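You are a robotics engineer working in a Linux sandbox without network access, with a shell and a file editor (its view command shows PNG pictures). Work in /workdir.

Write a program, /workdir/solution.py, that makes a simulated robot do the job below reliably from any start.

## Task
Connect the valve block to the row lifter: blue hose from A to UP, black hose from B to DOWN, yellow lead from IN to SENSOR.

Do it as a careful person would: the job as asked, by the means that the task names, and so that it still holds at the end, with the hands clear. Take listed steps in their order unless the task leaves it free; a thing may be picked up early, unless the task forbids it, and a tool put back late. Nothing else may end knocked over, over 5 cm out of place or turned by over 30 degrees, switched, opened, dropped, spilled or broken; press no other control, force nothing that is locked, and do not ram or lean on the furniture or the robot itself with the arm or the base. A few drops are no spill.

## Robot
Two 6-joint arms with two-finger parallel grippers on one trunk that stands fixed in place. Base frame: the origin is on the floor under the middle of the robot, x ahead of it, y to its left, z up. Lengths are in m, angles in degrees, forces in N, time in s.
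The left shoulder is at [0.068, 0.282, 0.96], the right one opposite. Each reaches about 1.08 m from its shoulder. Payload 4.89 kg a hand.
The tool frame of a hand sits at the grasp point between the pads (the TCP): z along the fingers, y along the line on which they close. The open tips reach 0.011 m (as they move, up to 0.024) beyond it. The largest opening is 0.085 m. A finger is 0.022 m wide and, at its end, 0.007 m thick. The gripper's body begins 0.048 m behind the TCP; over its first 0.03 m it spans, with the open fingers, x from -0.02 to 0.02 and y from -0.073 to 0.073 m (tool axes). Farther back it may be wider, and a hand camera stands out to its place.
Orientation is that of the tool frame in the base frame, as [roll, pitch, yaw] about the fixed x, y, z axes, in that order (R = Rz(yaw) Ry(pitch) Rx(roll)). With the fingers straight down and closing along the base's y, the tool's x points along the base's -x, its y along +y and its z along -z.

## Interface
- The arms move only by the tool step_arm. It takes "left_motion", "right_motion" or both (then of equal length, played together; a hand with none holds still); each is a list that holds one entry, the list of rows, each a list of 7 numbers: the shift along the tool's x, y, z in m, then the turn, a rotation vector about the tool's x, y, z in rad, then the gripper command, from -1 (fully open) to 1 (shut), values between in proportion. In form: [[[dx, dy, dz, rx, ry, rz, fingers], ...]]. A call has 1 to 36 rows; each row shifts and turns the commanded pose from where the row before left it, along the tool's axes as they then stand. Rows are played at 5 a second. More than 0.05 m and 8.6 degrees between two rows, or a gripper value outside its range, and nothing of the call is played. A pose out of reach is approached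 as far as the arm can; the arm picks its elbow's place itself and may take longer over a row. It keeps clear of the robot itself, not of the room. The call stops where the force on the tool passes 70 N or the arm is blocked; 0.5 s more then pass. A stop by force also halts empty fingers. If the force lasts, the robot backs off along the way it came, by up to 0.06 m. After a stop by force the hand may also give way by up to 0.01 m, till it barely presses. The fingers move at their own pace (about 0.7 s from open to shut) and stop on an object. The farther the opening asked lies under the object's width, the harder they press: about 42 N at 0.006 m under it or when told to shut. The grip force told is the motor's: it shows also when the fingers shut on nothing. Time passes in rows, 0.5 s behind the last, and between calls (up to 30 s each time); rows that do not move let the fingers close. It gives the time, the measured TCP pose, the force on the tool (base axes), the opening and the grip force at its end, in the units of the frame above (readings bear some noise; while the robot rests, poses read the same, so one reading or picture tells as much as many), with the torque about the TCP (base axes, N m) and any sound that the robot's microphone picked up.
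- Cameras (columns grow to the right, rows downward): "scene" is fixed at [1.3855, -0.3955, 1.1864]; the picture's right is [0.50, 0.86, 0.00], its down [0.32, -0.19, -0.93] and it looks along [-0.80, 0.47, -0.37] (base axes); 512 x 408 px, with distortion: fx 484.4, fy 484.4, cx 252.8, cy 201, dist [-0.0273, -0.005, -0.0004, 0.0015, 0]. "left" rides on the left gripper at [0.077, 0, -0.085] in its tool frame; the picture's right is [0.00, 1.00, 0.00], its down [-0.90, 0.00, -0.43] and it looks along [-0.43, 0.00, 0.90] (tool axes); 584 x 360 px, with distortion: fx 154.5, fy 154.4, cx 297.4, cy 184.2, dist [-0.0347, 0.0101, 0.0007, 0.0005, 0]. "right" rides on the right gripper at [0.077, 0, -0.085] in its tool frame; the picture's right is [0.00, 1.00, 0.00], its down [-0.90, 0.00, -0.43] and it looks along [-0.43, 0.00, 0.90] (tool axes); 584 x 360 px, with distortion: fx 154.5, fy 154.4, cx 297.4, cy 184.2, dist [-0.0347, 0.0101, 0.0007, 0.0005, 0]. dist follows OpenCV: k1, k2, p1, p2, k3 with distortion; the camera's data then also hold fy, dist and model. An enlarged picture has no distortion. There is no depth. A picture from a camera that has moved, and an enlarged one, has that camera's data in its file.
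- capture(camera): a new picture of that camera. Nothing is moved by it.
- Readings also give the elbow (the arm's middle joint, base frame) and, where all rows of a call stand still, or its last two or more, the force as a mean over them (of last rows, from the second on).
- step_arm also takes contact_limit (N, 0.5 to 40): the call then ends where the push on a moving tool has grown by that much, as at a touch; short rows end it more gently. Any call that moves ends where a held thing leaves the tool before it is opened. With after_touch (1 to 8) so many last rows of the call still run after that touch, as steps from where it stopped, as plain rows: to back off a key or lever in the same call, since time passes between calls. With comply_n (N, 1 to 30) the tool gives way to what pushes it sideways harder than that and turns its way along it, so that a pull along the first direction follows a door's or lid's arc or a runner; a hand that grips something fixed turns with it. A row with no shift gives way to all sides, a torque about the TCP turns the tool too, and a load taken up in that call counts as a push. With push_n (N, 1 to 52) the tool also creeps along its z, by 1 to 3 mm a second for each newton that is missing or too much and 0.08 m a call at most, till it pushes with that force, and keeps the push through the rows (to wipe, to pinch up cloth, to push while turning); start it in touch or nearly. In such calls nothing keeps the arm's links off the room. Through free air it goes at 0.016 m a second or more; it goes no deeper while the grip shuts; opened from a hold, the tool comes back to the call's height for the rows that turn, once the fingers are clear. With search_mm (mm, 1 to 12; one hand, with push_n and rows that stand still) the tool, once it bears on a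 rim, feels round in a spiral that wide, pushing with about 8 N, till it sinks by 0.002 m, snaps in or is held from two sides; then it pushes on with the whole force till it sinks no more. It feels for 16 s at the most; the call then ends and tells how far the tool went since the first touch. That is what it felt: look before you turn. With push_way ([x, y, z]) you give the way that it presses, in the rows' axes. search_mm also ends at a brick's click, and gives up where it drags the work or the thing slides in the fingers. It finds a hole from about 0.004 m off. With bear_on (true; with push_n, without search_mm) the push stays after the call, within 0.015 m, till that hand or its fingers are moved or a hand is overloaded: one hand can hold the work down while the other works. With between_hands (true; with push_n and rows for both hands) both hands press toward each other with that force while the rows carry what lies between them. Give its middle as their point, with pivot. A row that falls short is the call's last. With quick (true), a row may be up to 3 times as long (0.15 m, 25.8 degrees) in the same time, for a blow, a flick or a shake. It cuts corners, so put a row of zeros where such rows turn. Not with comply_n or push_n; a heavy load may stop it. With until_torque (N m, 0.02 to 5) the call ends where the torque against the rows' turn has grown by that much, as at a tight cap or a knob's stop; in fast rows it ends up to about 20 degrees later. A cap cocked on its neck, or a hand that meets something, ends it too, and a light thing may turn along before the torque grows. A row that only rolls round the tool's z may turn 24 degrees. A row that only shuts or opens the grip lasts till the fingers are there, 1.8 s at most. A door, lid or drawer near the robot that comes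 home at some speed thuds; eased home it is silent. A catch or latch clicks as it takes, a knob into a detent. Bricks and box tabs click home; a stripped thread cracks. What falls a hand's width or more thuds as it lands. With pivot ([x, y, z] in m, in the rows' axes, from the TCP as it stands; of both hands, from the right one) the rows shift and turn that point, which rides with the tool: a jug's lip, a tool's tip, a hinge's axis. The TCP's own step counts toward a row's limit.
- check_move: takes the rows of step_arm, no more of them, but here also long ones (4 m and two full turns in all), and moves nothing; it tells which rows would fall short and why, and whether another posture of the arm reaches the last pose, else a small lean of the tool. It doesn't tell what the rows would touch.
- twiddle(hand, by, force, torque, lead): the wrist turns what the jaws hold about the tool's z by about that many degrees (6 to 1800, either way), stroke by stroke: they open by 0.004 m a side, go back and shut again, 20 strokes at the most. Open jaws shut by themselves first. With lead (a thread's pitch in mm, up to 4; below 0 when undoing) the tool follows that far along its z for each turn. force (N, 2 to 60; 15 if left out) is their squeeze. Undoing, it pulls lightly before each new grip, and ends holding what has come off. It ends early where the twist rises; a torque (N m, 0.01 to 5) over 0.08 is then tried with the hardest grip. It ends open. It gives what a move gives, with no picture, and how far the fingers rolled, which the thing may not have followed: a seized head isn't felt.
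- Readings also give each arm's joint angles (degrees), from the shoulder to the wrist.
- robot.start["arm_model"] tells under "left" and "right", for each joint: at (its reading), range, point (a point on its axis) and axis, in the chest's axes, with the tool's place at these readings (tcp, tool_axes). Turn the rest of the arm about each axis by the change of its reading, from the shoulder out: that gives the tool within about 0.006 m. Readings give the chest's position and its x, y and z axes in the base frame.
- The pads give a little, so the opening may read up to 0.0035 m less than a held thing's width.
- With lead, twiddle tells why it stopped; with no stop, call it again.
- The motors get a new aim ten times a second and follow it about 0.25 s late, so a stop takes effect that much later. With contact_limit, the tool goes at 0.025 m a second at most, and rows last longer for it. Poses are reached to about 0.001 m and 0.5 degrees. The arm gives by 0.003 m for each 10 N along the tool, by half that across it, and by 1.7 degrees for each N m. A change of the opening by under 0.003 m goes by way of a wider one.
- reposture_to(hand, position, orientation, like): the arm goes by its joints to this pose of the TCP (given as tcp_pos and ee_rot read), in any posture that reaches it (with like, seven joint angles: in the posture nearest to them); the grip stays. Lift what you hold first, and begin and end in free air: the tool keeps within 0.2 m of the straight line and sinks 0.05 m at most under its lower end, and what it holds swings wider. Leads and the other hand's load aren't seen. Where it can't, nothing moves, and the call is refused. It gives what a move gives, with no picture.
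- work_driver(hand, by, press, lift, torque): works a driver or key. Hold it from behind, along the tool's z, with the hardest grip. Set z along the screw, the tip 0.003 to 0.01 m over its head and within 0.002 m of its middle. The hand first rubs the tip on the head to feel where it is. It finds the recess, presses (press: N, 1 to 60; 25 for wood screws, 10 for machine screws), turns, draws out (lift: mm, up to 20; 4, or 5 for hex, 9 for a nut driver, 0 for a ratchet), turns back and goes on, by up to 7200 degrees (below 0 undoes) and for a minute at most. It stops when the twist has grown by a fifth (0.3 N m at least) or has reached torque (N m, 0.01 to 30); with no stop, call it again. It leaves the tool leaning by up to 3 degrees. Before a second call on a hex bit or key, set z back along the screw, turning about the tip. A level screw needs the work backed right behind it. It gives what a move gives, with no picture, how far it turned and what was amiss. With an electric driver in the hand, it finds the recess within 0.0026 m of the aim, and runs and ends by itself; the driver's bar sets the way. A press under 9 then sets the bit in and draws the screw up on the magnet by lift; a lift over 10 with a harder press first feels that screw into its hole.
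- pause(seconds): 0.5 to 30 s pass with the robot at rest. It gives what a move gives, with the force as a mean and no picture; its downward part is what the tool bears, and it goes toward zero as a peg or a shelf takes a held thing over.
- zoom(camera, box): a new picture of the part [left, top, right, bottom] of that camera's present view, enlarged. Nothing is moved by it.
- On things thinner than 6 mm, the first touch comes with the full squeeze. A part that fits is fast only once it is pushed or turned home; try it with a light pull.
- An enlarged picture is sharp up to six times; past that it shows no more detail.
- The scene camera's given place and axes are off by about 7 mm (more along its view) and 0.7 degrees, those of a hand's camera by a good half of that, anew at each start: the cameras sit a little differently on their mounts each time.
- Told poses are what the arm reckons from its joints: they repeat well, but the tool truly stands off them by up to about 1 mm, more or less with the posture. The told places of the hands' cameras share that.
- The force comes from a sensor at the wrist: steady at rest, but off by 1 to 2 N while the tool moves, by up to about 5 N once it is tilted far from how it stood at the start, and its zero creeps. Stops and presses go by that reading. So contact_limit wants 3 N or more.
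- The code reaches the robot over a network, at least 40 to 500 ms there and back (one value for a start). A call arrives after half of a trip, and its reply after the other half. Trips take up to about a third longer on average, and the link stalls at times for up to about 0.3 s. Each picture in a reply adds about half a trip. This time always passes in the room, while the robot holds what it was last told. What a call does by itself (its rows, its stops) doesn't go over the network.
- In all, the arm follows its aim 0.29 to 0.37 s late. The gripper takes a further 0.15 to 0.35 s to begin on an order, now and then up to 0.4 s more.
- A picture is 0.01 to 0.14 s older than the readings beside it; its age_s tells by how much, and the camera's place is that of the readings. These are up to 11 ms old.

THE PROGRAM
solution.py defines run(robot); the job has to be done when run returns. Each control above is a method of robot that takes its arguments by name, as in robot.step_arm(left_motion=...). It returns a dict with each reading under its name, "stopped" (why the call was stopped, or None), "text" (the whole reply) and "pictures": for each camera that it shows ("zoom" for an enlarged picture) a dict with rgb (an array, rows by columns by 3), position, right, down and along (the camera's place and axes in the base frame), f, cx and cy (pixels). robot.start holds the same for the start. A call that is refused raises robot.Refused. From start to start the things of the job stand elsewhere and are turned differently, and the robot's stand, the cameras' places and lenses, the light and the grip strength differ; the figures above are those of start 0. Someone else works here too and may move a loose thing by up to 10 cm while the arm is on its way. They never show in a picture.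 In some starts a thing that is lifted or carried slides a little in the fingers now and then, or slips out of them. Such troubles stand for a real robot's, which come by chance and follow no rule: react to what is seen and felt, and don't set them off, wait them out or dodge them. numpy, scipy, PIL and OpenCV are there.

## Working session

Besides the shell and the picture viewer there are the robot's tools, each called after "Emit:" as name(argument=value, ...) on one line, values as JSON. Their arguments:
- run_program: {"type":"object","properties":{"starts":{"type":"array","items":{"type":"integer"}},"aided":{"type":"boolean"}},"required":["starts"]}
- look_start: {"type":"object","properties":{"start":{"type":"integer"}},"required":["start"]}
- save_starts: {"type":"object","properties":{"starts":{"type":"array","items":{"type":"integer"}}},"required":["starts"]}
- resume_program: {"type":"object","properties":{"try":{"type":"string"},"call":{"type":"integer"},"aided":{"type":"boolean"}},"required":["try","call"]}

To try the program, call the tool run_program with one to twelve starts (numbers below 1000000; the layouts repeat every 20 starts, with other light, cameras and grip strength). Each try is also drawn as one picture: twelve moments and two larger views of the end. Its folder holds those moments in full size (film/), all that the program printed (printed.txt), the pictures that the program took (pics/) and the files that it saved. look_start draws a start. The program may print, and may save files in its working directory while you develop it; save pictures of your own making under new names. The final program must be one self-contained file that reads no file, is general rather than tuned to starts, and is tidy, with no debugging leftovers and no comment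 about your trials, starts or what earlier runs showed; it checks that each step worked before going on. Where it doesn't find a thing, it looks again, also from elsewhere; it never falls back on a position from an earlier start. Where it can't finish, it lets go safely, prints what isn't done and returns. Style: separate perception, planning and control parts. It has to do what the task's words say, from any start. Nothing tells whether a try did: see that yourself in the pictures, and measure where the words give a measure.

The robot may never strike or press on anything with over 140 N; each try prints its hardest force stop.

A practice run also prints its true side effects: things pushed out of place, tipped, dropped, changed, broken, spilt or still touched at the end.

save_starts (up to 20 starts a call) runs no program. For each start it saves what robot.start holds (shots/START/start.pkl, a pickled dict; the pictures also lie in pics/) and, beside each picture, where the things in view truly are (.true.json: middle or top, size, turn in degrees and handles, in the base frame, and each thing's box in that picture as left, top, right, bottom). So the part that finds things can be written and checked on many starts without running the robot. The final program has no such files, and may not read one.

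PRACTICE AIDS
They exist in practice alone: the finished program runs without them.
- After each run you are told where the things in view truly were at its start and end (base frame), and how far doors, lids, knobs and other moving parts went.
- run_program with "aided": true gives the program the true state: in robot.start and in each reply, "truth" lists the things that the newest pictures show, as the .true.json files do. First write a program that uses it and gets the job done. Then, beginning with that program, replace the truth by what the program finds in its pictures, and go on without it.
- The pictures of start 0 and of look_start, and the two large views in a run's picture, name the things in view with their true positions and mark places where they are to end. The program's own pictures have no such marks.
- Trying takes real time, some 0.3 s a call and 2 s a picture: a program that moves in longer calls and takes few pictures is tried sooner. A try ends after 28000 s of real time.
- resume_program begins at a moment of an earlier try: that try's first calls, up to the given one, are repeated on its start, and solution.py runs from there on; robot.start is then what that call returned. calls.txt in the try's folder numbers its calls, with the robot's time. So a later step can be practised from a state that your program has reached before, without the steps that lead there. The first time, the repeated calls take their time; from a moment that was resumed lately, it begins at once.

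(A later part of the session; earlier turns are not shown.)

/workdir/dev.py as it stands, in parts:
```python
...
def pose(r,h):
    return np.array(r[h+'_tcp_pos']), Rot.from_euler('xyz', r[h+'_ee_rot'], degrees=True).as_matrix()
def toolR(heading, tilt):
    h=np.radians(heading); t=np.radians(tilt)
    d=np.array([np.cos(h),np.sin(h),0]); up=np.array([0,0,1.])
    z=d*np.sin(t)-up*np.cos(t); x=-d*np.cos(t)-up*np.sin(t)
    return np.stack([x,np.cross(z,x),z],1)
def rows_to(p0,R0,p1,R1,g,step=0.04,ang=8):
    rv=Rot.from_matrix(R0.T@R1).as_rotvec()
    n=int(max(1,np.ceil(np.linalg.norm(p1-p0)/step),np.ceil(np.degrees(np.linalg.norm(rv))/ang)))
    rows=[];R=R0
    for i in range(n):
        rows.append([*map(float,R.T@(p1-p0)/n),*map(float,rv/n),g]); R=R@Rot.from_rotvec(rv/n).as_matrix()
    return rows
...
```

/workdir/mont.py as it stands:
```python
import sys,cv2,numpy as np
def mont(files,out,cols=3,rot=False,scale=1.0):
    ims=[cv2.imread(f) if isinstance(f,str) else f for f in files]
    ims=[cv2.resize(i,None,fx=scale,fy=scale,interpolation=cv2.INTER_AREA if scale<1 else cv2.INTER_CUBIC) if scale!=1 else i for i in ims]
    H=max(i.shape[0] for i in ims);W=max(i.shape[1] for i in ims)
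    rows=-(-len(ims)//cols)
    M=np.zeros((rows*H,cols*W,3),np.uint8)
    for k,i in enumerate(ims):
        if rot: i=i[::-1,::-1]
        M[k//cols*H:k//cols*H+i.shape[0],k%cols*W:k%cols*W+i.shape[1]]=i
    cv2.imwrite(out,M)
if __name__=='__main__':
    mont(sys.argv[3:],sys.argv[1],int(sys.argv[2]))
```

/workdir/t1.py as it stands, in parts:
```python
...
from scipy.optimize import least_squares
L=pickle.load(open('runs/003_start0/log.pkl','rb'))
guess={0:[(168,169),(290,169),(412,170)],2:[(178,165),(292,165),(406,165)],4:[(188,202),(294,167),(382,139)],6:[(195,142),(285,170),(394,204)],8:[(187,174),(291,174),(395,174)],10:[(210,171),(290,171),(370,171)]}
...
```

View /workdir/v/a.png

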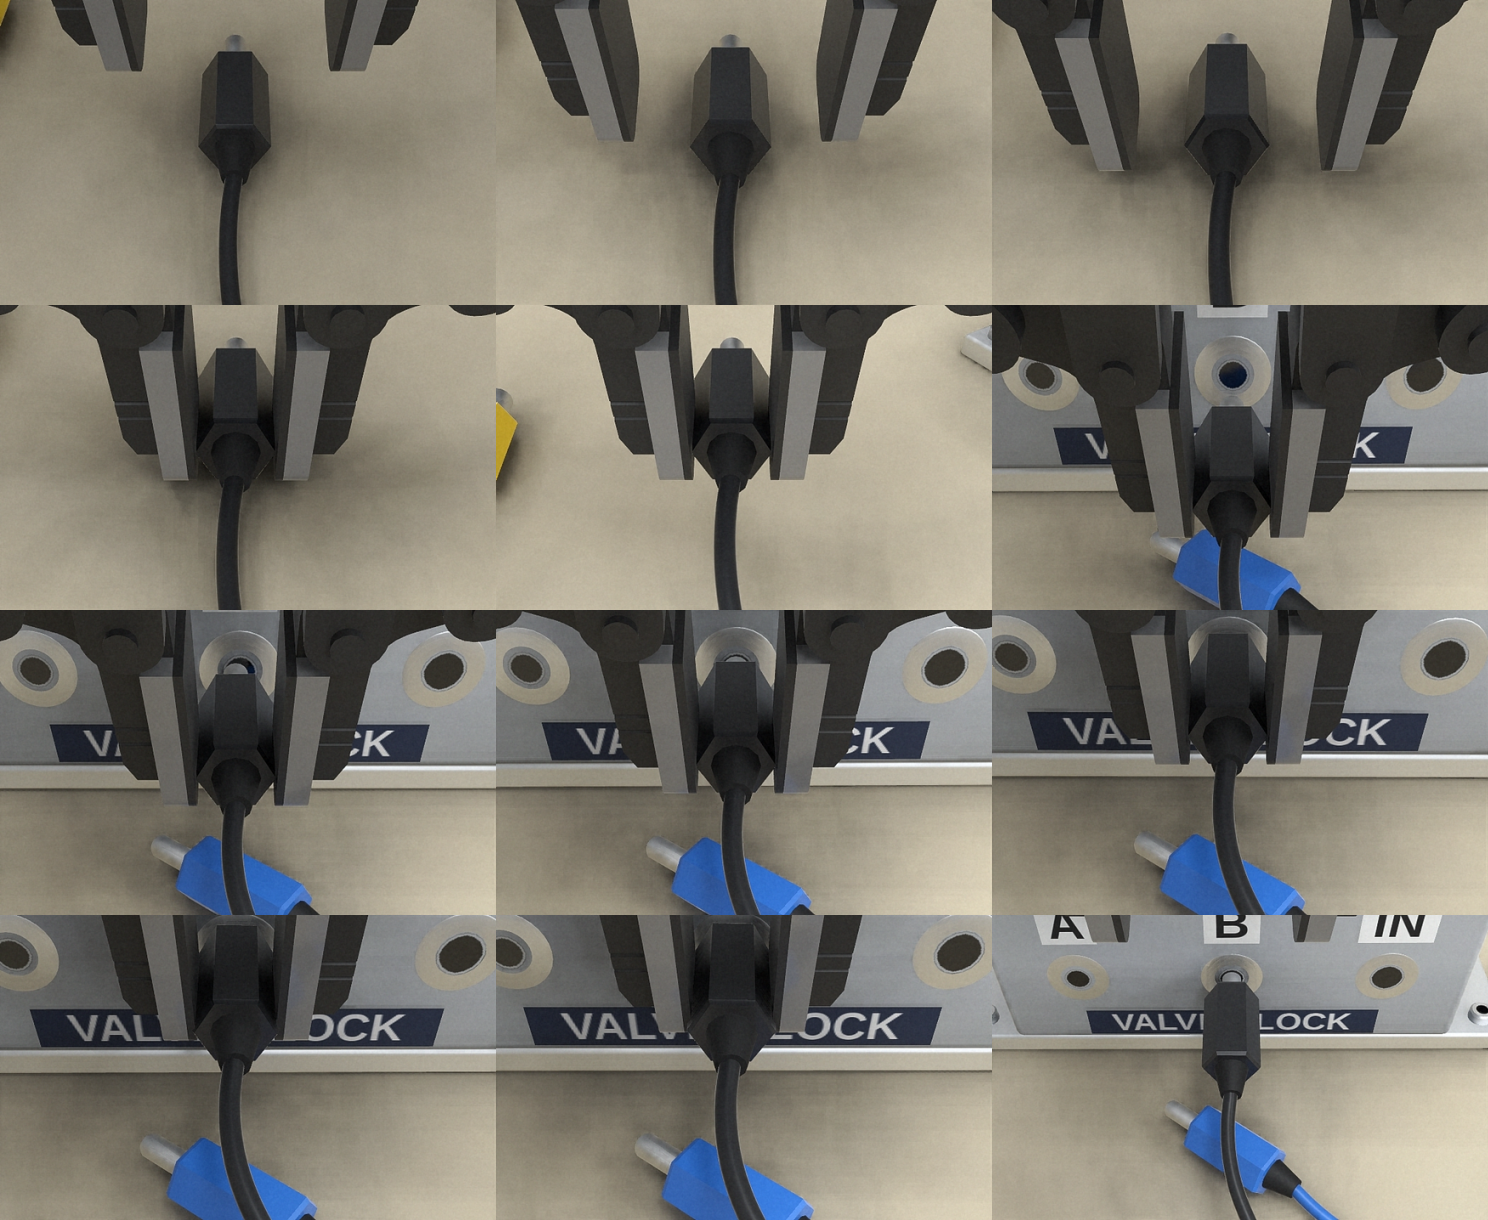

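View /workdir/v/b.png

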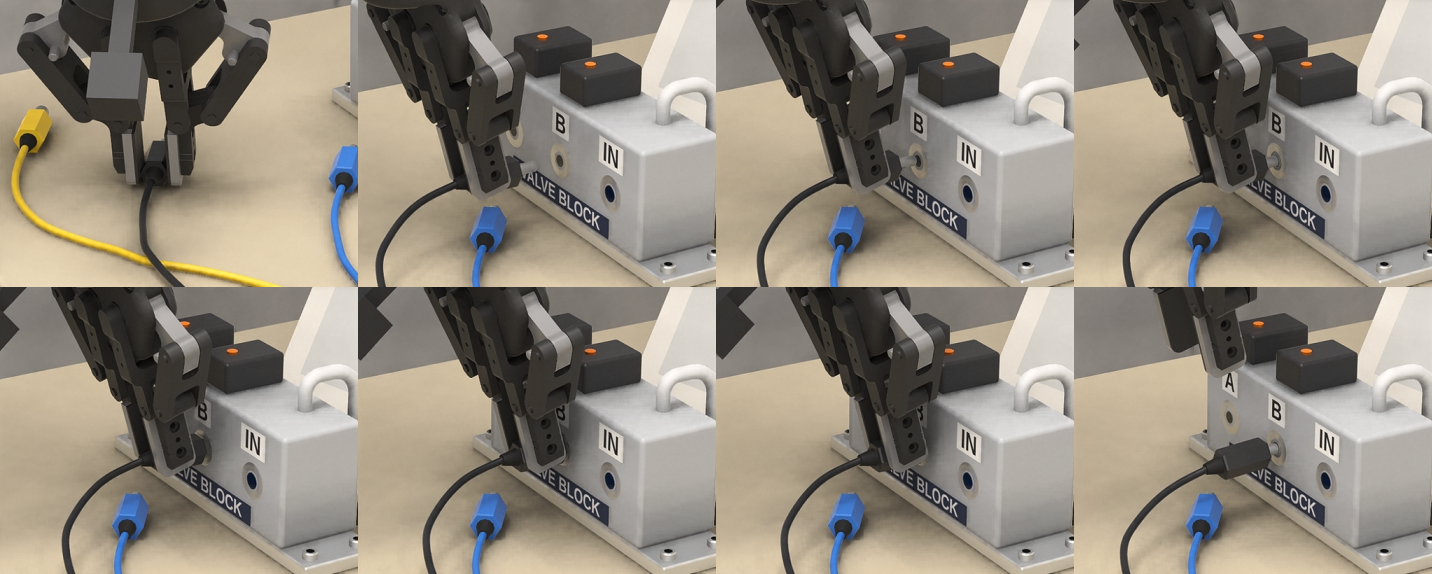

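```bash
cd /workdir && grep -n step_arm runs/004_start0/calls.txt | sed -n 1,12p && cat > solution.py <<'EOF'
import sys; sys.path.insert(0,'/workdir')
from dev import *
def run(robot):
    r=robot.start; h='right'
    cp,cR=pose(r,h)
    def show(tag):
        extra=[l[:250] for l in r['text'].split('\n') if not l.startswith(('left','right','chest','t:','stopped'))]
        print(tag,r['t'],np.round((np.array(r[h+'_tcp_pos'])-T)*1000,1),'F',r[h+'_wrist_force'],'gap',r[h+'_finger_gap'],(r['stopped'] or '')[:130],extra,[l for l in r['text'].split('\n') if l.startswith('right') and ':' in l and not l.startswith(('right_','right joints'))])
    def go(p1,R1,g=1,tag='go',step=0.04,**kw):
        nonlocal r,cp,cR
        r=robot.step_arm(**{h+'_motion':[rows_to(cp,cR,np.array(p1),R1,g,step=step)+[[0]*6+[g]]*2]},**kw)
        cp,cR=np.array(p1),R1
        if r['stopped']: cp=pose(r,h)[0]
        if tag: show(tag)
    def campose():
        c=robot.capture(camera=h)['pictures'][h]
        Rc=np.stack([c['right'],c['down'],c['along']],1)@Rot.from_euler('xyz',[-25.45,0,90],degrees=True).as_matrix().T
        p=c['position']-Rc@[0.0773,0.0007,-0.0844]
        print('    cam-cmd',np.round((p-cp)*1000,1),'tcp-cmd',np.round((pose(r,h)[0]-cp)*1000,1),np.round(np.degrees(Rot.from_matrix(Rc@cR.T).as_rotvec()),2))
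    R=toolR(90,15); d=np.array([0,1.,0]); T=np.array([0.5341,0.1063,0.7783])
    for o in [(0,-10,0),(1,-10,0),(2,-10,0),(2,-10,1),(0,-10,0),(0,-5,0),(0,-30,20),(0,-10,0),(0,-5,0)]:
        go(T+np.array(o)/1000,R,tag=None); campose()
    for o in [(1.5,0),(3,0),(0,1.5),(0,-1.5),(0,3),(0,-3),(0,-4.5)]:
        q=T+np.array([o[0],0,o[1]])/1000
        go(q-d*0.006,R,tag=None); go(q+d*0.009,R,tag=str(o),step=0.002,contact_limit=10)
        go(q-d*0.006,R,tag=None)
    q=T+[0.002,0,-0.0035]
    go(q-d*0.006,R,tag=None); go(q+d*0.009,R,tag='touch',step=0.002,contact_limit=4)
    r=robot.step_arm(right_motion=[[[0]*6+[1]]*3],push_n=16,search_mm=6,push_way=list(R.T@d)); show('search')
    r=robot.pause(seconds=0.5); show('pause')
    r=robot.step_arm(right_motion=[[[0]*6+[1]]*3]); show('still')
    for i in range(10):
        r=robot.step_arm(right_motion=[[[*(R.T@d*-0.0007),0,0,0,1]]+[[0]*6+[1]]*2]); show('pull')
EOF
```

```text
1:1 5.0 s step_arm
2:2 6.9 s step_arm
5:5 8.9 s step_arm
8:8 11.7 s step_arm
10:10 14.3 s step_arm
13:13 16.5 s step_arm
18:18 19.2 s step_arm
21:21 22.6 s step_arm
26:26 25.2 s step_arm
31:31 27.7 s step_arm
32:32 29.3 s step_arm
37:37 31.9 s step_arm
```

Emit:
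resume_program(try="004_start0", call=21)

```text
start 0: the program ran to its end; ended at 104 s after 54 calls; force stops 0; side effects: black hose a is still touched; picture: runs/005_start0/film.png
truly, at the start (base frame, m): blue air hose middle [0.767, 0.051, 0.722]; blue hose plug middle [0.533, 0.103, 0.727], turned 53.0 degrees; blue hose plug middle [1.004, 0.078, 0.727], turned -59.0 degrees; black air hose middle [0.712, -0.031, 0.723]; black hose plug middle [0.476, 0.017, 0.727], turned 57.0 degrees; black hose plug middle [0.95, 0.004, 0.727], turned -58.0 degrees; yellow sensor lead middle [0.627, -0.01, 0.722]; yellow lead plug middle [0.403, -0.026, 0.727], turned 57.0 degrees; yellow lead plug middle [0.857, 0.058, 0.727], turned -59.0 degrees; hook-up chart middle [0.651, 0.364, 0.853], turned 12.0 degrees
truly, at the end (base frame, m): blue air hose middle [0.767, 0.051, 0.722]; blue hose plug middle [0.533, 0.103, 0.727], turned 53.0 degrees; blue hose plug middle [1.004, 0.078, 0.727], turned -59.0 degrees; black air hose middle [0.711, 0.012, 0.731]; black hose plug middle [0.535, 0.13, 0.759], turned 1.0 degrees; black hose plug middle [0.948, 0.003, 0.727], turned -67.0 degrees; yellow sensor lead middle [0.627, -0.01, 0.722]; yellow lead plug middle [0.403, -0.026, 0.727], turned 57.0 degrees; yellow lead plug middle [0.857, 0.058, 0.727], turned -59.0 degrees; hook-up chart middle [0.651, 0.364, 0.853], turned 12.0 degrees
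-cmd [-0.6  0.  -0.2] [-0.11  0.17 -0.08]
    cam-cmd [-0.6 -0.  -0. ] tcp-cmd [-0.3  0.1  0. ] [-0.14  0.17 -0.07]
    cam-cmd [-0.2  0.1  0.3] tcp-cmd [-0.6 -0.1  0.3] [-0.06 -0.34 -0.01]
    cam-cmd [-0.3  0.4  0. ] tcp-cmd [-0.1  0.3 -0.1] [-0.04 -0.35 -0.01]
(1.5, 0) 42.4 [ 0.6  7.2 -0.3] F [-1.0, -3.9, 0.1] gap 0.0173  [] []
(3, 0) 47.6 [ 2.5  0.5 -1. ] F [1.4, -1.0, -0.7] gap 0.0173 stopped in row 8 (right hand): the force on the tool changed by as much as was asked; the commanded pose now lies on the row's lin [] []
(0, 1.5) 53.4 [0.3 7.7 0.2] F [1.6, -4.6, -4.3] gap 0.0173  [] []
(0, -1.5) 58.5 [ 0.1  2.2 -0.4] F [1.5, 1.3, 0.1] gap 0.0173 stopped in row 8 (right hand): the force on the tool changed by as much as was asked; the commanded pose now lies on the row's lin [] []
(0, 3) 64.2 [0.2 7.1 0.4] F [1.9, -4.0, -4.7] gap 0.0173  [] []
(0, -3) 69.3 [ 0.   0.8 -4.2] F [1.2, -1.2, -1.2] gap 0.0173 stopped in row 8 (right hand): the force on the tool changed by as much as was asked; the commanded pose now lies on the row's lin [] []
(0, -4.5) 74.4 [ 0.1  0.5 -4.7] F [1.9, -1.0, -0.7] gap 0.0173 stopped in row 8 (right hand): the force on the tool changed by as much as was asked; the commanded pose now lies on the row's lin [] []
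touch 79.3 [ 1.8  0.6 -3.5] F [1.2, -1.2, -1.3] gap 0.0173 stopped in row 6 (right hand): the force on the tool changed by as much as was asked; the commanded pose now lies on the row's lin [] []
search 86.8 [ 1.3 14.3  1.3] F [1.8, -0.9, -1.1] gap 0.0173 stopped in row 3 (right hand): it sank and bears again, or is held from two sides; the commanded pose is now the measured one ['the right tool went since the first touch: [-0.0004, 0.0135, 0.0044]', 'heard: snap'] []
pause 88.0 [ 1.3 14.3  1.2] F [1.0, 0.4, -1.4] gap 0.0173  [] []
still 89.4 [ 1.3 14.3  1.2] F [1.2, 0.5, -1.1] gap 0.0173  [] []
pull 90.8 [ 1.3 14.3  1.2] F [1.5, 0.7, -1.5] gap 0.0173  [] []
pull 92.3 [ 1.3 14.2  1.1] F [0.5, 4.6, -2.1] gap 0.0173  [] []
pull 93.7 [ 1.3 14.2  1.1] F [0.7, 4.1, -2.1] gap 0.0173  [] []
pull 95.2 [ 1.3 14.1  1. ] F [2.2, 7.7, -2.5] gap 0.0173  [] []
pull 96.6 [ 1.4 13.5  1.1] F [2.7, 9.7, -4.6] gap 0.0173  [] []
pull 98.1 [ 1.4 13.4  1.1] F [2.9, 9.6, -4.6] gap 0.0173  [] []
pull 99.5 [ 1.5 12.8  1. ] F [1.8, 10.0, -4.7] gap 0.0173  [] []
pull 101.0 [ 1.5 12.1  1.2] F [2.4, 9.4, -4.6] gap 0.0173  [] []
pull 102.4 [ 1.5 11.1  1.1] F [2.4, 9.3, -5.3] gap 0.0173  [] []
pull 103.9 [1.5 8.6 1.3] F [1.7, 4.5, -3.1] gap 0.0173  [] []
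```

```bash
cd /workdir && head -7 runs/005_start0/printed.txt
```

```text
    cam-cmd [-0.2 -0.   0.1] tcp-cmd [-0.2 -0.2 -0.1] [-0.12  0.16 -0.08]
    cam-cmd [-0.4 -0.6 -0. ] tcp-cmd [-0.5 -0.6 -0.2] [-0.12  0.19 -0.07]
    cam-cmd [-0.8  0.3 -0. ] tcp-cmd [-0.8  0.4  0. ] [-0.12  0.18 -0.08]
    cam-cmd [-0.  -0.2 -0.2] tcp-cmd [-0.2 -0.4 -0.1] [-0.12  0.15 -0.09]
    cam-cmd [-0.  -0.2 -0.1] tcp-cmd [-0.3  0.1 -0.2] [-0.14  0.17 -0.08]
    cam-cmd [-0.8 -0.  -0.1] tcp-cmd [-0.6  0.  -0.2] [-0.11  0.17 -0.08]
    cam-cmd [-0.6 -0.  -0. ] tcp-cmd [-0.3  0.1  0. ] [-0.14  0.17 -0.07]
```

```bash
cd /workdir && cat > t2.py <<'EOF'
from dev import *
from mont import mont
L=pickle.load(open('runs/003_start0/log.pkl','rb'))
e=np.r_[np.array([-0.75482345,-4.67725536,-0.78172341])/1000,np.radians([-0.3873089,-0.18844464,0.26030503])]
def cam(z):
    R=np.stack([z['right'],z['down'],z['along']],1)
    return z['position']+R@e[:3],R@Rot.from_rotvec(e[3:]).as_matrix()
h=np.radians(143); d=np.array([np.cos(h),np.sin(h),0]); s=np.array([-d[1],d[0],0]); C=np.array([0.533,0.103,0.7275])
ims=[]
for i,zz in ((4,0.7275),(4,0.735),(2,0.7275),(2,0.735),(8,0.7275),(8,0.735)):
    z=L[i][2]; p,R=cam(z)
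    a,b=np.meshgrid(np.arange(-0.045,0.035,0.000125),np.arange(0.016,-0.016,-0.000125))
    X=C+a[...,None]*d+b[...,None]*s; X[...,2]=zz; q=(X-p)@R
    im=cv2.remap(z['rgb'][:,:,::-1],(q[...,0]/q[...,2]*z['f']+z['cx']).astype('f4'),(q[...,1]/q[...,2]*z['f']+z['cy']).astype('f4'),cv2.INTER_CUBIC)
    for k in range(-45,35,5): cv2.line(im,((k+45)*8,0),((k+45)*8,20 if k else 256),(0,0,255),1); cv2.putText(im,str(k),((k+45)*8,30),0,0.35,(0,0,255))
    cv2.line(im,(0,128),(640,128),(0,0,255),1)
    ims.append(im)
mont(ims,'v/a.png',2)
EOF
python3 t2.py
```

```text
(no output)
```

View /workdir/v/a.png

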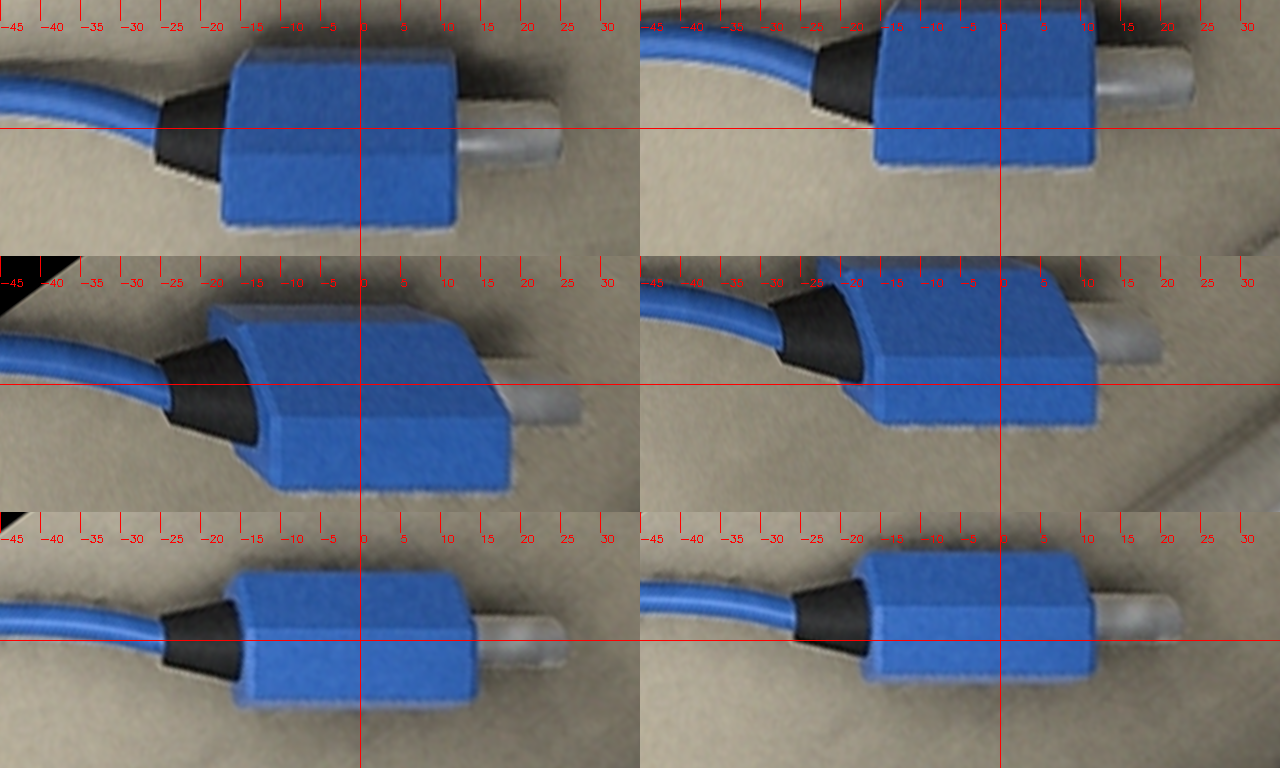

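```bash
mkdir -p /workdir/src && cd /workdir/src && cat > 00_head.py <<'EOF'
"""Connects the valve block to the row lifter with two hoses and a sensor lead.

The file has four parts: the shapes of the things, perception (pictures to poses),
planning (reach, clearance, choice of grasp) and control (hands and the job's steps).
Lengths are in m, angles in degrees and forces in N.
"""
from dataclasses import dataclass, field, replace
from itertools import product

import cv2
import numpy as np
from scipy import ndimage
from scipy.optimize import least_squares, minimize
from scipy.spatial import cKDTree
from scipy.spatial.transform import Rotation

# ======================================================================================
# The job and the shapes of its things
# ======================================================================================

CONNECTIONS = (("blue", "A", "UP"), ("black", "B", "DOWN"), ("yellow", "IN", "SENSOR"))
PORT_NAMES = ("A", "B", "IN", "UP", "DOWN", "SENSOR")

PORT_PITCH = 0.050            # between neighbouring ports of a block
PORT_HEIGHT = 0.039           # above the bench
HOLE_RADIUS = 0.004

# A plug is a hexagonal body with a pin in front and a black boot behind. Its frame sits
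# in the middle of the body's front: x along the pin, z up while it lies on the bench.
BODY_LENGTH = 0.028
BODY_FLAT = 0.0075            # from the axis to a flat
BODY_CORNER = 0.00866         # from the axis to a corner
PIN_LENGTH = 0.013
PIN_RADIUS = {"blue": 0.003, "black": 0.003, "yellow": 0.004}
BOOT_LENGTH = 0.008
BOOT_RADII = (0.0053, 0.003)
CABLE_RADIUS = 0.002

FINGER_HALF_WIDTH = 0.011
FINGER_THICKNESS = 0.0075
FULL_OPENING = 0.0853

UP = np.array([0.0, 0.0, 1.0])


class Trouble(Exception):
    """A step did not work; the message says what was seen or felt."""


def direction(heading):
    """The level unit vector of a heading."""
    angle = np.radians(heading)
    return np.array([np.cos(angle), np.sin(angle), 0.0])


def heading_of(vector):
    return float(np.degrees(np.arctan2(vector[1], vector[0])))


def wrap(angle):
    return (angle + 180.0) % 360.0 - 180.0


def grid(xs, ys):
    """All pairs (x, y) as an array of shape (len(ys), len(xs), 2)."""
    return np.stack(np.meshgrid(xs, ys), axis=-1)


@dataclass(frozen=True)
class Frame:
    """A rigid frame: its origin, and its axes as the columns of a matrix."""
    origin: np.ndarray
    axes: np.ndarray

    @staticmethod
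    def level(origin, heading):
        return Frame(np.asarray(origin, float), Rotation.from_euler("z", heading, degrees=True).as_matrix())

    @staticmethod
    def tool(origin, heading, tilt):
        """A tool with its fingers down, closing across the heading, and its wrist leaning
        back from the heading by the tilt. The camera is on the rear side."""
        return Frame(np.asarray(origin, float),
                     Rotation.from_euler("ZY", [heading, 180.0 - tilt], degrees=True).as_matrix())

    @property
    def heading(self):
        """The heading of the x axis."""
        return heading_of(self.axes[:, 0])

    def to_world(self, points):
        return np.asarray(points) @ self.axes.T + self.origin

    def to_local(self, points):
        return (np.asarray(points) - self.origin) @ self.axes

    def __matmul__(self, other):
        return Frame(self.to_world(other.origin), self.axes @ other.axes)

    def inverse(self):
        return Frame(-self.origin @ self.axes, self.axes.T)

    def shifted(self, shift):
        """The frame moved by a shift given in the outer axes."""
        return Frame(self.origin + shift, self.axes)

    def nudged(self, change):
        """The frame moved by a shift and a rotation vector (rad), both in its own axes."""
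        return self @ Frame(np.asarray(change[:3], float), Rotation.from_rotvec(change[3:]).as_matrix())


def heading_and_tilt(tool):
    """The inverse of Frame.tool."""
    heading = heading_of(tool.axes[:, 1]) - 90.0
    fingers = tool.axes[:, 2]
    return wrap(heading), float(np.degrees(np.arctan2(fingers @ direction(heading), -fingers[2])))


def fingertip_reach(gap):
    """How far the fingertips stand beyond the TCP at an opening."""
    return np.sqrt(0.0575 ** 2 - (gap / 2 - 0.0055) ** 2) - 0.0331


EOF
cat > 10_picture.py <<'EOF'
# ======================================================================================
# Perception
# ======================================================================================

@dataclass
class Picture:
    """An enlarged picture, free of distortion. The camera's axes are right, down, along."""
    rgb: np.ndarray
    told: Frame                   # the camera's place as the robot tells it
    focal: float
    centre: np.ndarray
    mount_error: np.ndarray       # from the told to the true camera, as for Frame.nudged

    def __post_init__(self):
        self.camera = self.told.nudged(self.mount_error)
        self.grey = self.rgb.mean(axis=2)

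    @staticmethod
    def from_reply(data, mount_error):
        axes = Rotation.from_matrix(np.column_stack([data["right"], data["down"], data["along"]])).as_matrix()
        return Picture(np.asarray(data["rgb"], np.float32), Frame(np.asarray(data["position"], float), axes),
                       data["f"], np.array([data["cx"], data["cy"]]), mount_error)

    def project(self, points, camera=None):
        local = (camera or self.camera).to_local(points)
        return local[..., :2] / np.maximum(local[..., 2:], 1e-6) * self.focal + self.centre

    def rays(self, pixels):
        flat = (np.asarray(pixels, float) - self.centre) / self.focal
        return np.concatenate([flat, np.ones_like(flat[..., :1])], axis=-1) @ self.camera.axes.T

    def covers(self, points, border=2):
        pixels = self.project(points)
        return np.all((pixels >= border) & (pixels <= np.array(self.grey.shape[::-1]) - 1 - border), axis=-1)

    def sample(self, points, image):
        """The image's values at a two-dimensional array of points in the room."""
        return sample_pixels(image, self.project(points))


def sample_pixels(image, pixels):
    pixels = np.clip(pixels, -1e4, 1e4).astype(np.float32)
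    return cv2.remap(image, pixels, None, cv2.INTER_LINEAR, borderMode=cv2.BORDER_REPLICATE)


def blur(image, sigma):
    return cv2.GaussianBlur(image, (0, 0), sigma)


def correlation(values, pattern):
    """The normalised correlation along the last axis."""
    values = values - values.mean(axis=-1, keepdims=True)
    pattern = pattern - pattern.mean()
    return values @ pattern / (np.linalg.norm(values, axis=-1) * np.linalg.norm(pattern) + 1e-9)


EOF
cat > 11_blocks.py <<'EOF'
# -- Blocks. A block's frame sits in its middle port: x into the port, y to the left. ----

PORT_OFFSETS = np.array([[0.0, PORT_PITCH, 0.0], [0.0, 0.0, 0.0], [0.0, -PORT_PITCH, 0.0]])


def face_points(flat):
    """Points of a block's face from (to the right, up), in the block's frame."""
    return np.stack([np.zeros_like(flat[..., 0]), -flat[..., 0], flat[..., 1]], axis=-1)


def face_pattern():
    """Points on a face with the brightness expected there: holes, labels and name plate."""
    spots = []
    for port in (-PORT_PITCH, 0.0, PORT_PITCH):
        for angle in np.arange(0.0, 360.0, 45.0):
            x, y, _ = direction(angle)
            spots.append((port + 0.0015 * x, 0.0015 * y, 0.0))
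            spots.append((port + 0.0085 * x, 0.0085 * y, 1.0))
        spots += [(port + x, y, 1.3) for x in (-0.0072, 0.0072) for y in (0.0165, 0.0275)]
    for x in np.linspace(-0.043, 0.043, 12):
        spots += [(x, -0.0165, 0.25), (x, -0.0255, 0.25), (x, -0.0115, 1.0)]
    spots += [(x, y, 1.0) for x in (-0.066, -0.025, 0.025, 0.066) for y in (-0.006, 0.0, 0.006)]
    spots += [(x, y, 0.9) for x in (-0.066, -0.058, 0.058, 0.066) for y in (-0.017, -0.023)]
    spots = np.array(spots)
    return face_points(spots[:, :2]), spots[:, 2]


def dark_spots(picture, count=90):
    """The pixels of small dark spots that are brighter all round."""
    log = np.log(picture.grey + 8.0)
    found = []
    for sigma in (0.9, 1.5, 2.5, 4.0, 6.5):
        inner = blur(log, sigma * 0.7)
        around = [ndimage.shift(inner, np.round(2.8 * sigma * direction(angle)[:2]), order=0, mode="nearest")
                  for angle in range(0, 360, 45)]
        contrast = np.min(around, axis=0) - inner
        bowl = blur(log, sigma * 1.6) - blur(log, sigma)
        peaks = (bowl == ndimage.maximum_filter(bowl, size=5)) & (contrast > 0.15)
        peaks[[0, -1], :] = peaks[:, [0, -1]] = False
        for row, column in zip(*np.nonzero(peaks)):
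            pixel = (column + parabola_top(bowl[row, column - 1:column + 2]),
                     row + parabola_top(bowl[row - 1:row + 2, column]))
            found.append((contrast[row, column], sigma, pixel))
    spots = []
    for _, sigma, pixel in sorted(found, reverse=True):
        if len(spots) < count and all(np.hypot(*np.subtract(pixel, other)) > 2 * sigma for other in spots):
            spots.append(pixel)
    return np.array(spots).reshape(-1, 2)


def parabola_top(values):
    """Where the parabola through three values has its top, from the middle one."""
    bend = values[0] - 2 * values[1] + values[2]
    return float(0.5 * (values[0] - values[2]) / bend) if bend < 0 else 0.0


def find_blocks(picture):
    """The blocks whose faces the picture shows. Any two dark spots may be the outer holes:
    being level and a known way apart, they fix a pose, which the face's pattern tests."""
    rays = picture.rays(dark_spots(picture))
    rays = rays[rays[:, 2] < -0.1]
    rays = rays / -rays[:, 2:]
    points, brightness = face_pattern()
    poses = []
    for left, right in product(rays, rays):
        if left[0] * right[1] - left[1] * right[0] >= 0:
            continue
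        drop = 2 * PORT_PITCH / np.linalg.norm(left - right)
        if 0.03 < drop < 0.8:
            poses.append(Frame.level(picture.camera.origin + drop * (left + right) / 2,
                                     heading_of(left - right) - 90.0))
    if not poses:
        return []
    world = np.array([pose.to_world(points) for pose in poses])
    scores = correlation(picture.sample(world, picture.grey), brightness) * picture.covers(world).all(axis=1)
    blocks = []
    for index in np.argsort(-scores):
        if scores[index] < 0.75:
            break
        if all(np.linalg.norm(poses[index].origin - other.origin) > 0.1 for other in blocks):
            blocks.append(poses[index])
    return blocks


def hole_pixel(picture, port):
    """The pixel of the middle of the hole expected at a port's frame, or None."""
    step = 0.0002
    flat = grid(np.arange(-40, 41) * step, np.arange(-40, 41) * step)
    points = port.to_world(face_points(flat))
    if not picture.covers(points).all():
        return None
    patch = picture.sample(points, picture.grey)
    dark, bright = np.percentile(patch, [4, 70])
    darkness = np.clip(2 * (bright - patch) / (bright - dark + 1e-6) - 0.5, 0, 1)
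    labels, _ = ndimage.label(darkness > 0.5)
    blob = labels == np.argmax(np.bincount(labels[labels > 0], minlength=2))
    radius = np.sqrt(blob.sum() / np.pi) * step
    if dark > 0.7 * bright or abs(radius - HOLE_RADIUS) > 0.0012:
        return None
    middle = np.average(flat.reshape(-1, 2), axis=0, weights=(darkness * ndimage.binary_dilation(blob, iterations=3)).ravel())
    if np.linalg.norm(flat[blob] - middle, axis=1).max() > radius + 0.0009:
        return None
    return picture.project(port.to_world(face_points(middle)))


def sight_holes(picture, blocks):
    """Sightings (picture, block index, port index, pixel) of roughly known blocks."""
    sightings = []
    for seen in find_blocks(picture):
        for index, block in enumerate(blocks):
            if np.linalg.norm(seen.origin - block.origin) < 0.045:
                pixels = [hole_pixel(picture, seen.shifted(seen.axes @ offset)) for offset in PORT_OFFSETS]
                sightings += [(picture, index, port, pixel) for port, pixel in enumerate(pixels) if pixel is not None]
    return sightings


def adjust_blocks_and_mount(sightings, blocks):
    """Fits the blocks' poses and the error of the camera's mount to sightings of the holes.
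    Returns them with the typical misfit, as a length at the holes."""
    def unpack(values):
        return values[:6], [Frame.level(row[:3], np.degrees(row[3])) for row in values[6:].reshape(-1, 4)]

    def misfits(values):
        mount_error, frames = unpack(values)
        rows = []
        for picture, block, port, pixel in sightings:
            hole = frames[block].to_world(PORT_OFFSETS[port])
            scale = np.linalg.norm(hole - picture.told.origin) / picture.focal
            rows.append((picture.project(hole, picture.told.nudged(mount_error)) - pixel) * scale)
        return np.ravel(rows)

    def residuals(values):
        return np.concatenate([misfits(values) / 0.0002, values[:3] / 0.004, values[3:6] / 0.007,
                               (values[6:] - first[6:]) / 0.1])

    first = np.concatenate([np.zeros(6)] + [[*block.origin, np.radians(block.heading)] for block in blocks])
    best = least_squares(residuals, first, x_scale=0.001, loss="soft_l1", f_scale=2.0).x
    return *unpack(best), float(np.sqrt(np.mean(misfits(best) ** 2)))


def ink_shape(ink):
    """A word's ink, cropped and brought to a fixed size, and its width over its height."""
    rows, columns = np.nonzero(ink > 0.5)
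    if len(rows) < 20:
        return np.zeros(48 * 16), 0.1
    crop = ink[rows.min():rows.max() + 1, columns.min():columns.max() + 1].astype(np.float32)
    return blur(cv2.resize(crop, (48, 16), interpolation=cv2.INTER_AREA), 1.0).ravel(), crop.shape[1] / crop.shape[0]


def label_scores(picture, port):
    """How well the label over a port matches each of the port names."""
    flat = grid(np.arange(-0.0235, 0.0235, 0.0002), np.arange(0.0288, 0.0152, -0.0002))
    patch = picture.sample(port.to_world(face_points(flat)), picture.grey)
    dark, bright = np.percentile(patch, [2, 60])
    shape, aspect = ink_shape(np.clip((bright - patch) / (bright - dark + 1e-6), 0, 1))
    scores = []
    for name in PORT_NAMES:
        canvas = np.zeros((120, 480), np.uint8)
        cv2.putText(canvas, name, (20, 95), cv2.FONT_HERSHEY_SIMPLEX, 3.0, 1, 11)
        drawn, drawn_aspect = ink_shape(canvas)
        scores.append(correlation(shape, drawn) - 0.7 * abs(np.log(aspect / drawn_aspect)))
    return np.array(scores)


EOF
cat > 20_arm.py <<'EOF'
# ======================================================================================
# Planning
# ======================================================================================

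class Arm:
    """An arm's kinematics, to tell which tool poses it reaches with room to spare."""
    JOINT_MARGIN = 10.0

    def __init__(self, start, side):
        model = start["arm_model"][side]
        chest = Frame(np.array(start["chest position"]), np.array(start["chest axes"]).T)
        moving = np.linalg.norm(model["axis"], axis=1) > 0.5
        axes = np.array(model["axis"])[moving] @ chest.axes.T
        self.axes = axes / np.linalg.norm(axes, axis=1, keepdims=True)
        self.points = chest.to_world(np.array(model["point"])[moving])
        self.limits = np.array(model["range"])[moving] - np.array(model["at"])[moving, None]
        self.rest = chest @ Frame(np.array(model["tcp"]),
                                  Rotation.from_matrix(np.array(model["tool_axes"]).T).as_matrix())
        self.base = self.points[0]

    def forward(self, turns):
        """The tool and its Jacobian with the joints turned from their start (rad)."""
        carried = Frame(np.zeros(3), np.eye(3))
        axes, points = [], []
        for axis, point, turn in zip(self.axes, self.points, Rotation.from_rotvec(self.axes * turns[:, None]).as_matrix()):
            axes.append(carried.axes @ axis)
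            points.append(carried.to_world(point))
            carried = carried @ Frame(point - turn @ point, turn)
        tool = carried @ self.rest
        return tool, np.hstack([np.cross(axes, tool.origin - points), axes]).T

    def unwound(self, heading, position):
        """The heading as the wrist can take it: within half a turn of the way the arm points."""
        outward = heading_of(position - self.base)
        return outward + wrap(heading - outward)

    def reaches(self, tool):
        heading, tilt = heading_and_tilt(tool)
        heading = self.unwound(heading, tool.origin)
        goals = [Frame.tool(self.rest.origin + share * (tool.origin - self.rest.origin), share * heading, share * tilt)
                 for share in np.linspace(0.125, 1.0, 8)] + [tool] * 12
        turns = np.zeros(len(self.axes))
        for goal in goals:
            now, jacobian = self.forward(turns)
            error = np.concatenate([goal.origin - now.origin, Rotation.from_matrix(goal.axes @ now.axes.T).as_rotvec()])
            if goal is tool and np.abs(error).max() < 5e-4:
                return True
            turns = turns + np.linalg.solve(jacobian.T @ jacobian + 1e-5 * np.eye(len(turns)), jacobian.T @ error)
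            turns = np.clip(turns, *np.radians(self.limits + [self.JOINT_MARGIN, -self.JOINT_MARGIN]).T)
        return False


EOF
cat > 30_hand.py <<'EOF'
# ======================================================================================
# Control
# ======================================================================================

class Hand:
    """One arm with its gripper and camera. It keeps track of the commanded pose, from which
    the robot counts every row."""
    MAX_ROWS = 36
    SETTLING_ROWS = 2

    def __init__(self, robot, side):
        self.robot, self.side = robot, side
        self.arm = Arm(robot.start, side)
        self.reply = robot.start
        self.aim = self.tool
        self.opening = FULL_OPENING
        self.lens = robot.start["pictures"][side]
        self.mount = self.tool.inverse() @ Picture.from_reply(self.lens, np.zeros(6)).told
        self.mount_error = np.zeros(6)

    @property
    def tool(self):
        """The measured pose."""
        turn = Rotation.from_euler("xyz", self.reply[f"{self.side}_ee_rot"], degrees=True)
        return Frame(np.array(self.reply[f"{self.side}_tcp_pos"]), turn.as_matrix())

    @property
    def gap(self):
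        return self.reply[f"{self.side}_finger_gap"]

    @property
    def force(self):
        return np.array(self.reply[f"{self.side}_wrist_force"])

    def row(self, change=(0.0,) * 6):
        return [float(value) for value in change] + [float(np.clip(1 - 2 * self.opening / FULL_OPENING, -1, 1))]

    def play(self, rows, **options):
        """Plays rows; returns whether they all ran."""
        for first in range(0, len(rows), self.MAX_ROWS):
            motion = {f"{self.side}_motion": [rows[first:first + self.MAX_ROWS]]}
            self.reply = self.robot.step_arm(**motion, **options)
            if self.reply["stopped"]:
                self.aim = self.tool
                return False
        return True

    def move(self, *goals, step=0.04, **options):
        """Goes through the goals on straight lines; returns whether nothing stopped it."""
        rows = []
        for goal in goals:
            first, last = [np.array([*pose.origin, self.arm.unwound(heading_and_tilt(pose)[0], pose.origin),
                                     heading_and_tilt(pose)[1]]) for pose in (self.aim, goal)]
            count = max(np.linalg.norm((last - first)[:3]) / step, np.linalg.norm((last - first)[3:]) / 7.5, 1)
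            for values in np.linspace(first, last, int(np.ceil(count)) + 1)[1:]:
                pose = Frame.tool(values[:3], *values[3:])
                change = self.aim.inverse() @ pose
                rows.append(self.row([*change.origin, *Rotation.from_matrix(change.axes).as_rotvec()]))
                self.aim = pose
        return self.play(rows + [self.row()] * self.SETTLING_ROWS, **options)

    def travel(self, *goals, step=0.04):
        """A move through free air, which has to arrive."""
        ran = self.move(*goals, step=step)
        miss = np.linalg.norm(self.tool.origin - goals[-1].origin)
        if miss > 0.0012:
            self.aim = self.tool
        if not ran or miss > 0.01:
            raise Trouble(f"the {self.side} hand did not arrive: {self.reply['stopped'] or 'out of reach'}")

    def set_opening(self, opening):
        self.opening = opening
        self.play([self.row()])

    def look(self, points):
        """An enlarged picture that holds the points, as far as the camera's view does."""
        local = (self.tool @ self.mount).nudged(self.mount_error).to_local(points).reshape(-1, 3)
        flat = local[:, :2] / np.maximum(local[:, 2:], 0.01)
        pixels = flat * self.lens["f"] + [self.lens["cx"], self.lens["cy"]]
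        return self.zoom(pixels.min(axis=0), pixels.max(axis=0))

    def zoom(self, low, high):
        """An enlarged picture that holds a box of the camera's view."""
        size = np.array(self.lens["rgb"].shape[1::-1])
        low, high = np.clip([low, high], 0, size)
        half = size / 2 * max(np.max((high - low) / size), 1 / 6)
        middle = np.clip((low + high) / 2, half, size - half)
        box = [int(round(value)) for value in (*(middle - half), *(middle + half))]
        return Picture.from_reply(self.robot.zoom(camera=self.side, box=box)["pictures"]["zoom"], self.mount_error)

    def camera_at(self, position, heading, tilt):
        """The tool pose that puts the camera at a position."""
        tool = Frame.tool(position, heading, tilt)
        return tool.shifted(-tool.axes @ self.mount.origin)


EOF
cd /workdir && cat > build.sh <<'EOF'
#!/bin/bash
# usage: build.sh [extra dev file]  -> solution.py ; core.py always
cd /workdir; cat src/*.py > core.py
if [ -n "$1" ]; then cat core.py "$1" > solution.py; else cp core.py solution.py; fi
python3 -c "import ast;ast.parse(open('solution.py').read())"
EOF
chmod +x build.sh; cat > d_survey.py <<'EOF'
import pickle
def run(robot):
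    L,R=Hand(robot,'left'),Hand(robot,'right')
    log=[]
    L.travel(Frame.tool([0.36,0.40,1.2],0,0))
    R.travel(Frame.tool([0.5,-0.1,1.08],45,10))
    blocks=[]
    for lo,hi in [((146,60),(438,240)),((20,60),(312,240)),((272,60),(564,240))]:
        p=R.zoom(np.array(lo),np.array(hi)); log.append(('search',p))
        for b in find_blocks(p):
            print('found',b.origin.round(4),round(b.heading,1))
            if all(np.linalg.norm(b.origin-o.origin)>0.1 for o in blocks): blocks.append(b)
    S=[]
    for b in blocks:
        for az,el,dist,turn,tilt in [(0,40,0.24,0,35),(35,42,0.22,0,22),(-35,42,0.22,0,22),(0,55,0.21,0,0)]:
            hd=b.heading+az
            pos=b.origin+dist*(-direction(hd)*np.cos(np.radians(el))+UP*np.sin(np.radians(el)))
            t=R.camera_at(pos,hd+turn,tilt)
            if not R.arm.reaches(t): print('no reach',az,el); continue
            R.travel(t)
            p=R.look(b.to_world(face_points(grid([-0.095,0.095],[-0.045,0.05])))); log.append(('cal',p))
            s=sight_holes(p,blocks); S+=s; print(len(s),(t.origin-b.origin).round(3))
    e,blocks,rms=adjust_blocks_and_mount(S,blocks)
    print('mount',(e[:3]*1000).round(2),np.degrees(e[3:]).round(2),'rms',round(rms*1000,3),[(b.origin.round(4).tolist(),round(b.heading,2)) for b in blocks])
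    R.mount_error=e
    mid=Frame.level((blocks[0].origin+blocks[1].origin)/2-UP*PORT_HEIGHT,np.mean([b.heading for b in blocks]))
    for y in (0.2,-0.2):
        t=R.camera_at(mid.to_world([-0.17,y,0.33]),mid.heading,0)
        if not R.arm.reaches(t): print('no reach'); continue
        R.travel(t)
        log.append(('map',R.look(mid.to_world([[x,y+dy,0] for x in (0,-0.3) for dy in (-0.25,0.25)]))))
    pickle.dump(dict(log=[(k,p.rgb.astype('u1'),p.told.origin,p.told.axes,p.focal,p.centre) for k,p in log],e=e,blocks=[(b.origin,b.heading) for b in blocks]),open('log.pkl','wb'))
EOF
./build.sh d_survey.py && python3 -c "
from core import *
import pickle,time
import dev
print(np.abs(Frame.tool([0,0,0],37,15).axes-dev.toolR(37,15)).max(), heading_and_tilt(Frame.tool([0,0,0],37,15)))
for f,ks in (('runs/002_start0/log.pkl',None),):
    for l in pickle.load(open(f,'rb')):
        if 'zoom' in l['pictures']:
            t=time.time(); p=Picture.from_reply(l['pictures']['zoom'],np.zeros(6)); B=find_blocks(p); print([(b.origin.round(4),round(b.heading,1)) for b in B],round(time.time()-t,2))
            for b in B:
                for o in PORT_OFFSETS: print('   ',label_scores(p,b.shifted(b.axes@o)).round(2),hole_pixel(p,b.shifted(b.axes@o)))
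s=pickle.load(open('shots/0/start.pkl','rb')); A=Arm(s,'right')
t=time.time()
for x in (0.80,0.83,0.84,0.85,0.86): print(x,A.reaches(Frame.tool([x,0.12,0.82],90,15)))
print(time.time()-t)
"
```

```text
2.220446049250313e-16 (37.0, 15.000000000000014)
[(array([0.5279, 0.1334, 0.7439]), 90.4)] 0.38
    [ 0.8  -0.4  -0.17 -0.52 -1.02 -1.41] [126.58294874 170.29810867]
    [-0.24  0.77 -0.09 -0.45 -1.   -1.14] [183.78267675 208.01161413]
    [-0.22 -0.39  0.74  0.09 -0.69 -0.95] [245.32801455 248.59535959]
[(array([0.8459, 0.1367, 0.7425]), 90.4)] 0.35
    [-1.28 -1.23 -0.92 -0.64  0.73 -0.15] [116.81096649 149.93909449]
    [-0.69 -0.62 -0.11  0.84 -0.35 -0.56] [193.06276948 200.18427595]
    [-1.55 -1.28 -1.15 -0.82 -0.35  0.83] [276.81485019 255.3892288 ]
[] 0.25
[] 0.29
[(array([0.8521, 0.151 , 0.7556]), 90.2), (array([0.5319, 0.1494, 0.7576]), 90.2)] 0.4
    [-0.81 -0.72 -0.53 -0.33 -0.   -0.35] [169.5979538  248.95654715]
    [-0.69 -0.72 -0.09  0.72 -0.27 -0.54] [125.87415124 248.93359099]
    [-1.36 -1.35 -0.95 -0.76 -0.27  0.55] [ 82.02315447 248.90790278]
    [ 0.82 -0.43 -0.19 -0.58 -1.02 -1.41] [452.02495597 249.12160228]
    [-0.45 -0.28 -0.41  0.09 -0.7  -0.91] [407.72033225 249.09374491]
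    [-0.22 -0.41  0.76  0.08 -0.69 -0.92] [363.435496   249.04585315]
[(array([0.5324, 0.1511, 0.7594]), 90.1)] 0.35
    [-0.78 -0.61 -0.53 -0.23 -0.48 -0.71] [433.25532977 130.41522196]
    [-0.23  0.76 -0.18 -0.54 -1.   -1.12] [336.73746993 130.71938429]
    [-0.2  -0.39  0.77  0.08 -0.66 -0.93] [240.47695714 130.93520464]
[(array([0.5185, 0.1389, 0.7392]), 90.7)] 0.35
    [-0.98 -0.61 -0.43 -0.48 -0.1  -0.43] [283.75541826 291.90336179]
    [-0.7  -0.39  0.07  0.26 -0.67 -0.64] [309.14971177 308.55515346]
    [-0.21 -0.3   0.66  0.05 -0.7  -0.92] [336.3656929  326.53318279]
[(array([0.8522, 0.152 , 0.7587]), 90.1)] 0.39
    [-1.06 -1.17 -0.68 -0.58  0.11 -0.14] [357.93784168 131.52394641]
    [-0.69 -0.66 -0.1   0.82 -0.3  -0.52] [261.57893673 131.81417527]
    [-0.8  -1.21 -0.75 -0.64 -0.06 -0.08] [165.40843084 132.13927778]
0.8 True
0.83 True
0.84 True
0.85 False
0.86 False
0.019460439682006836
```

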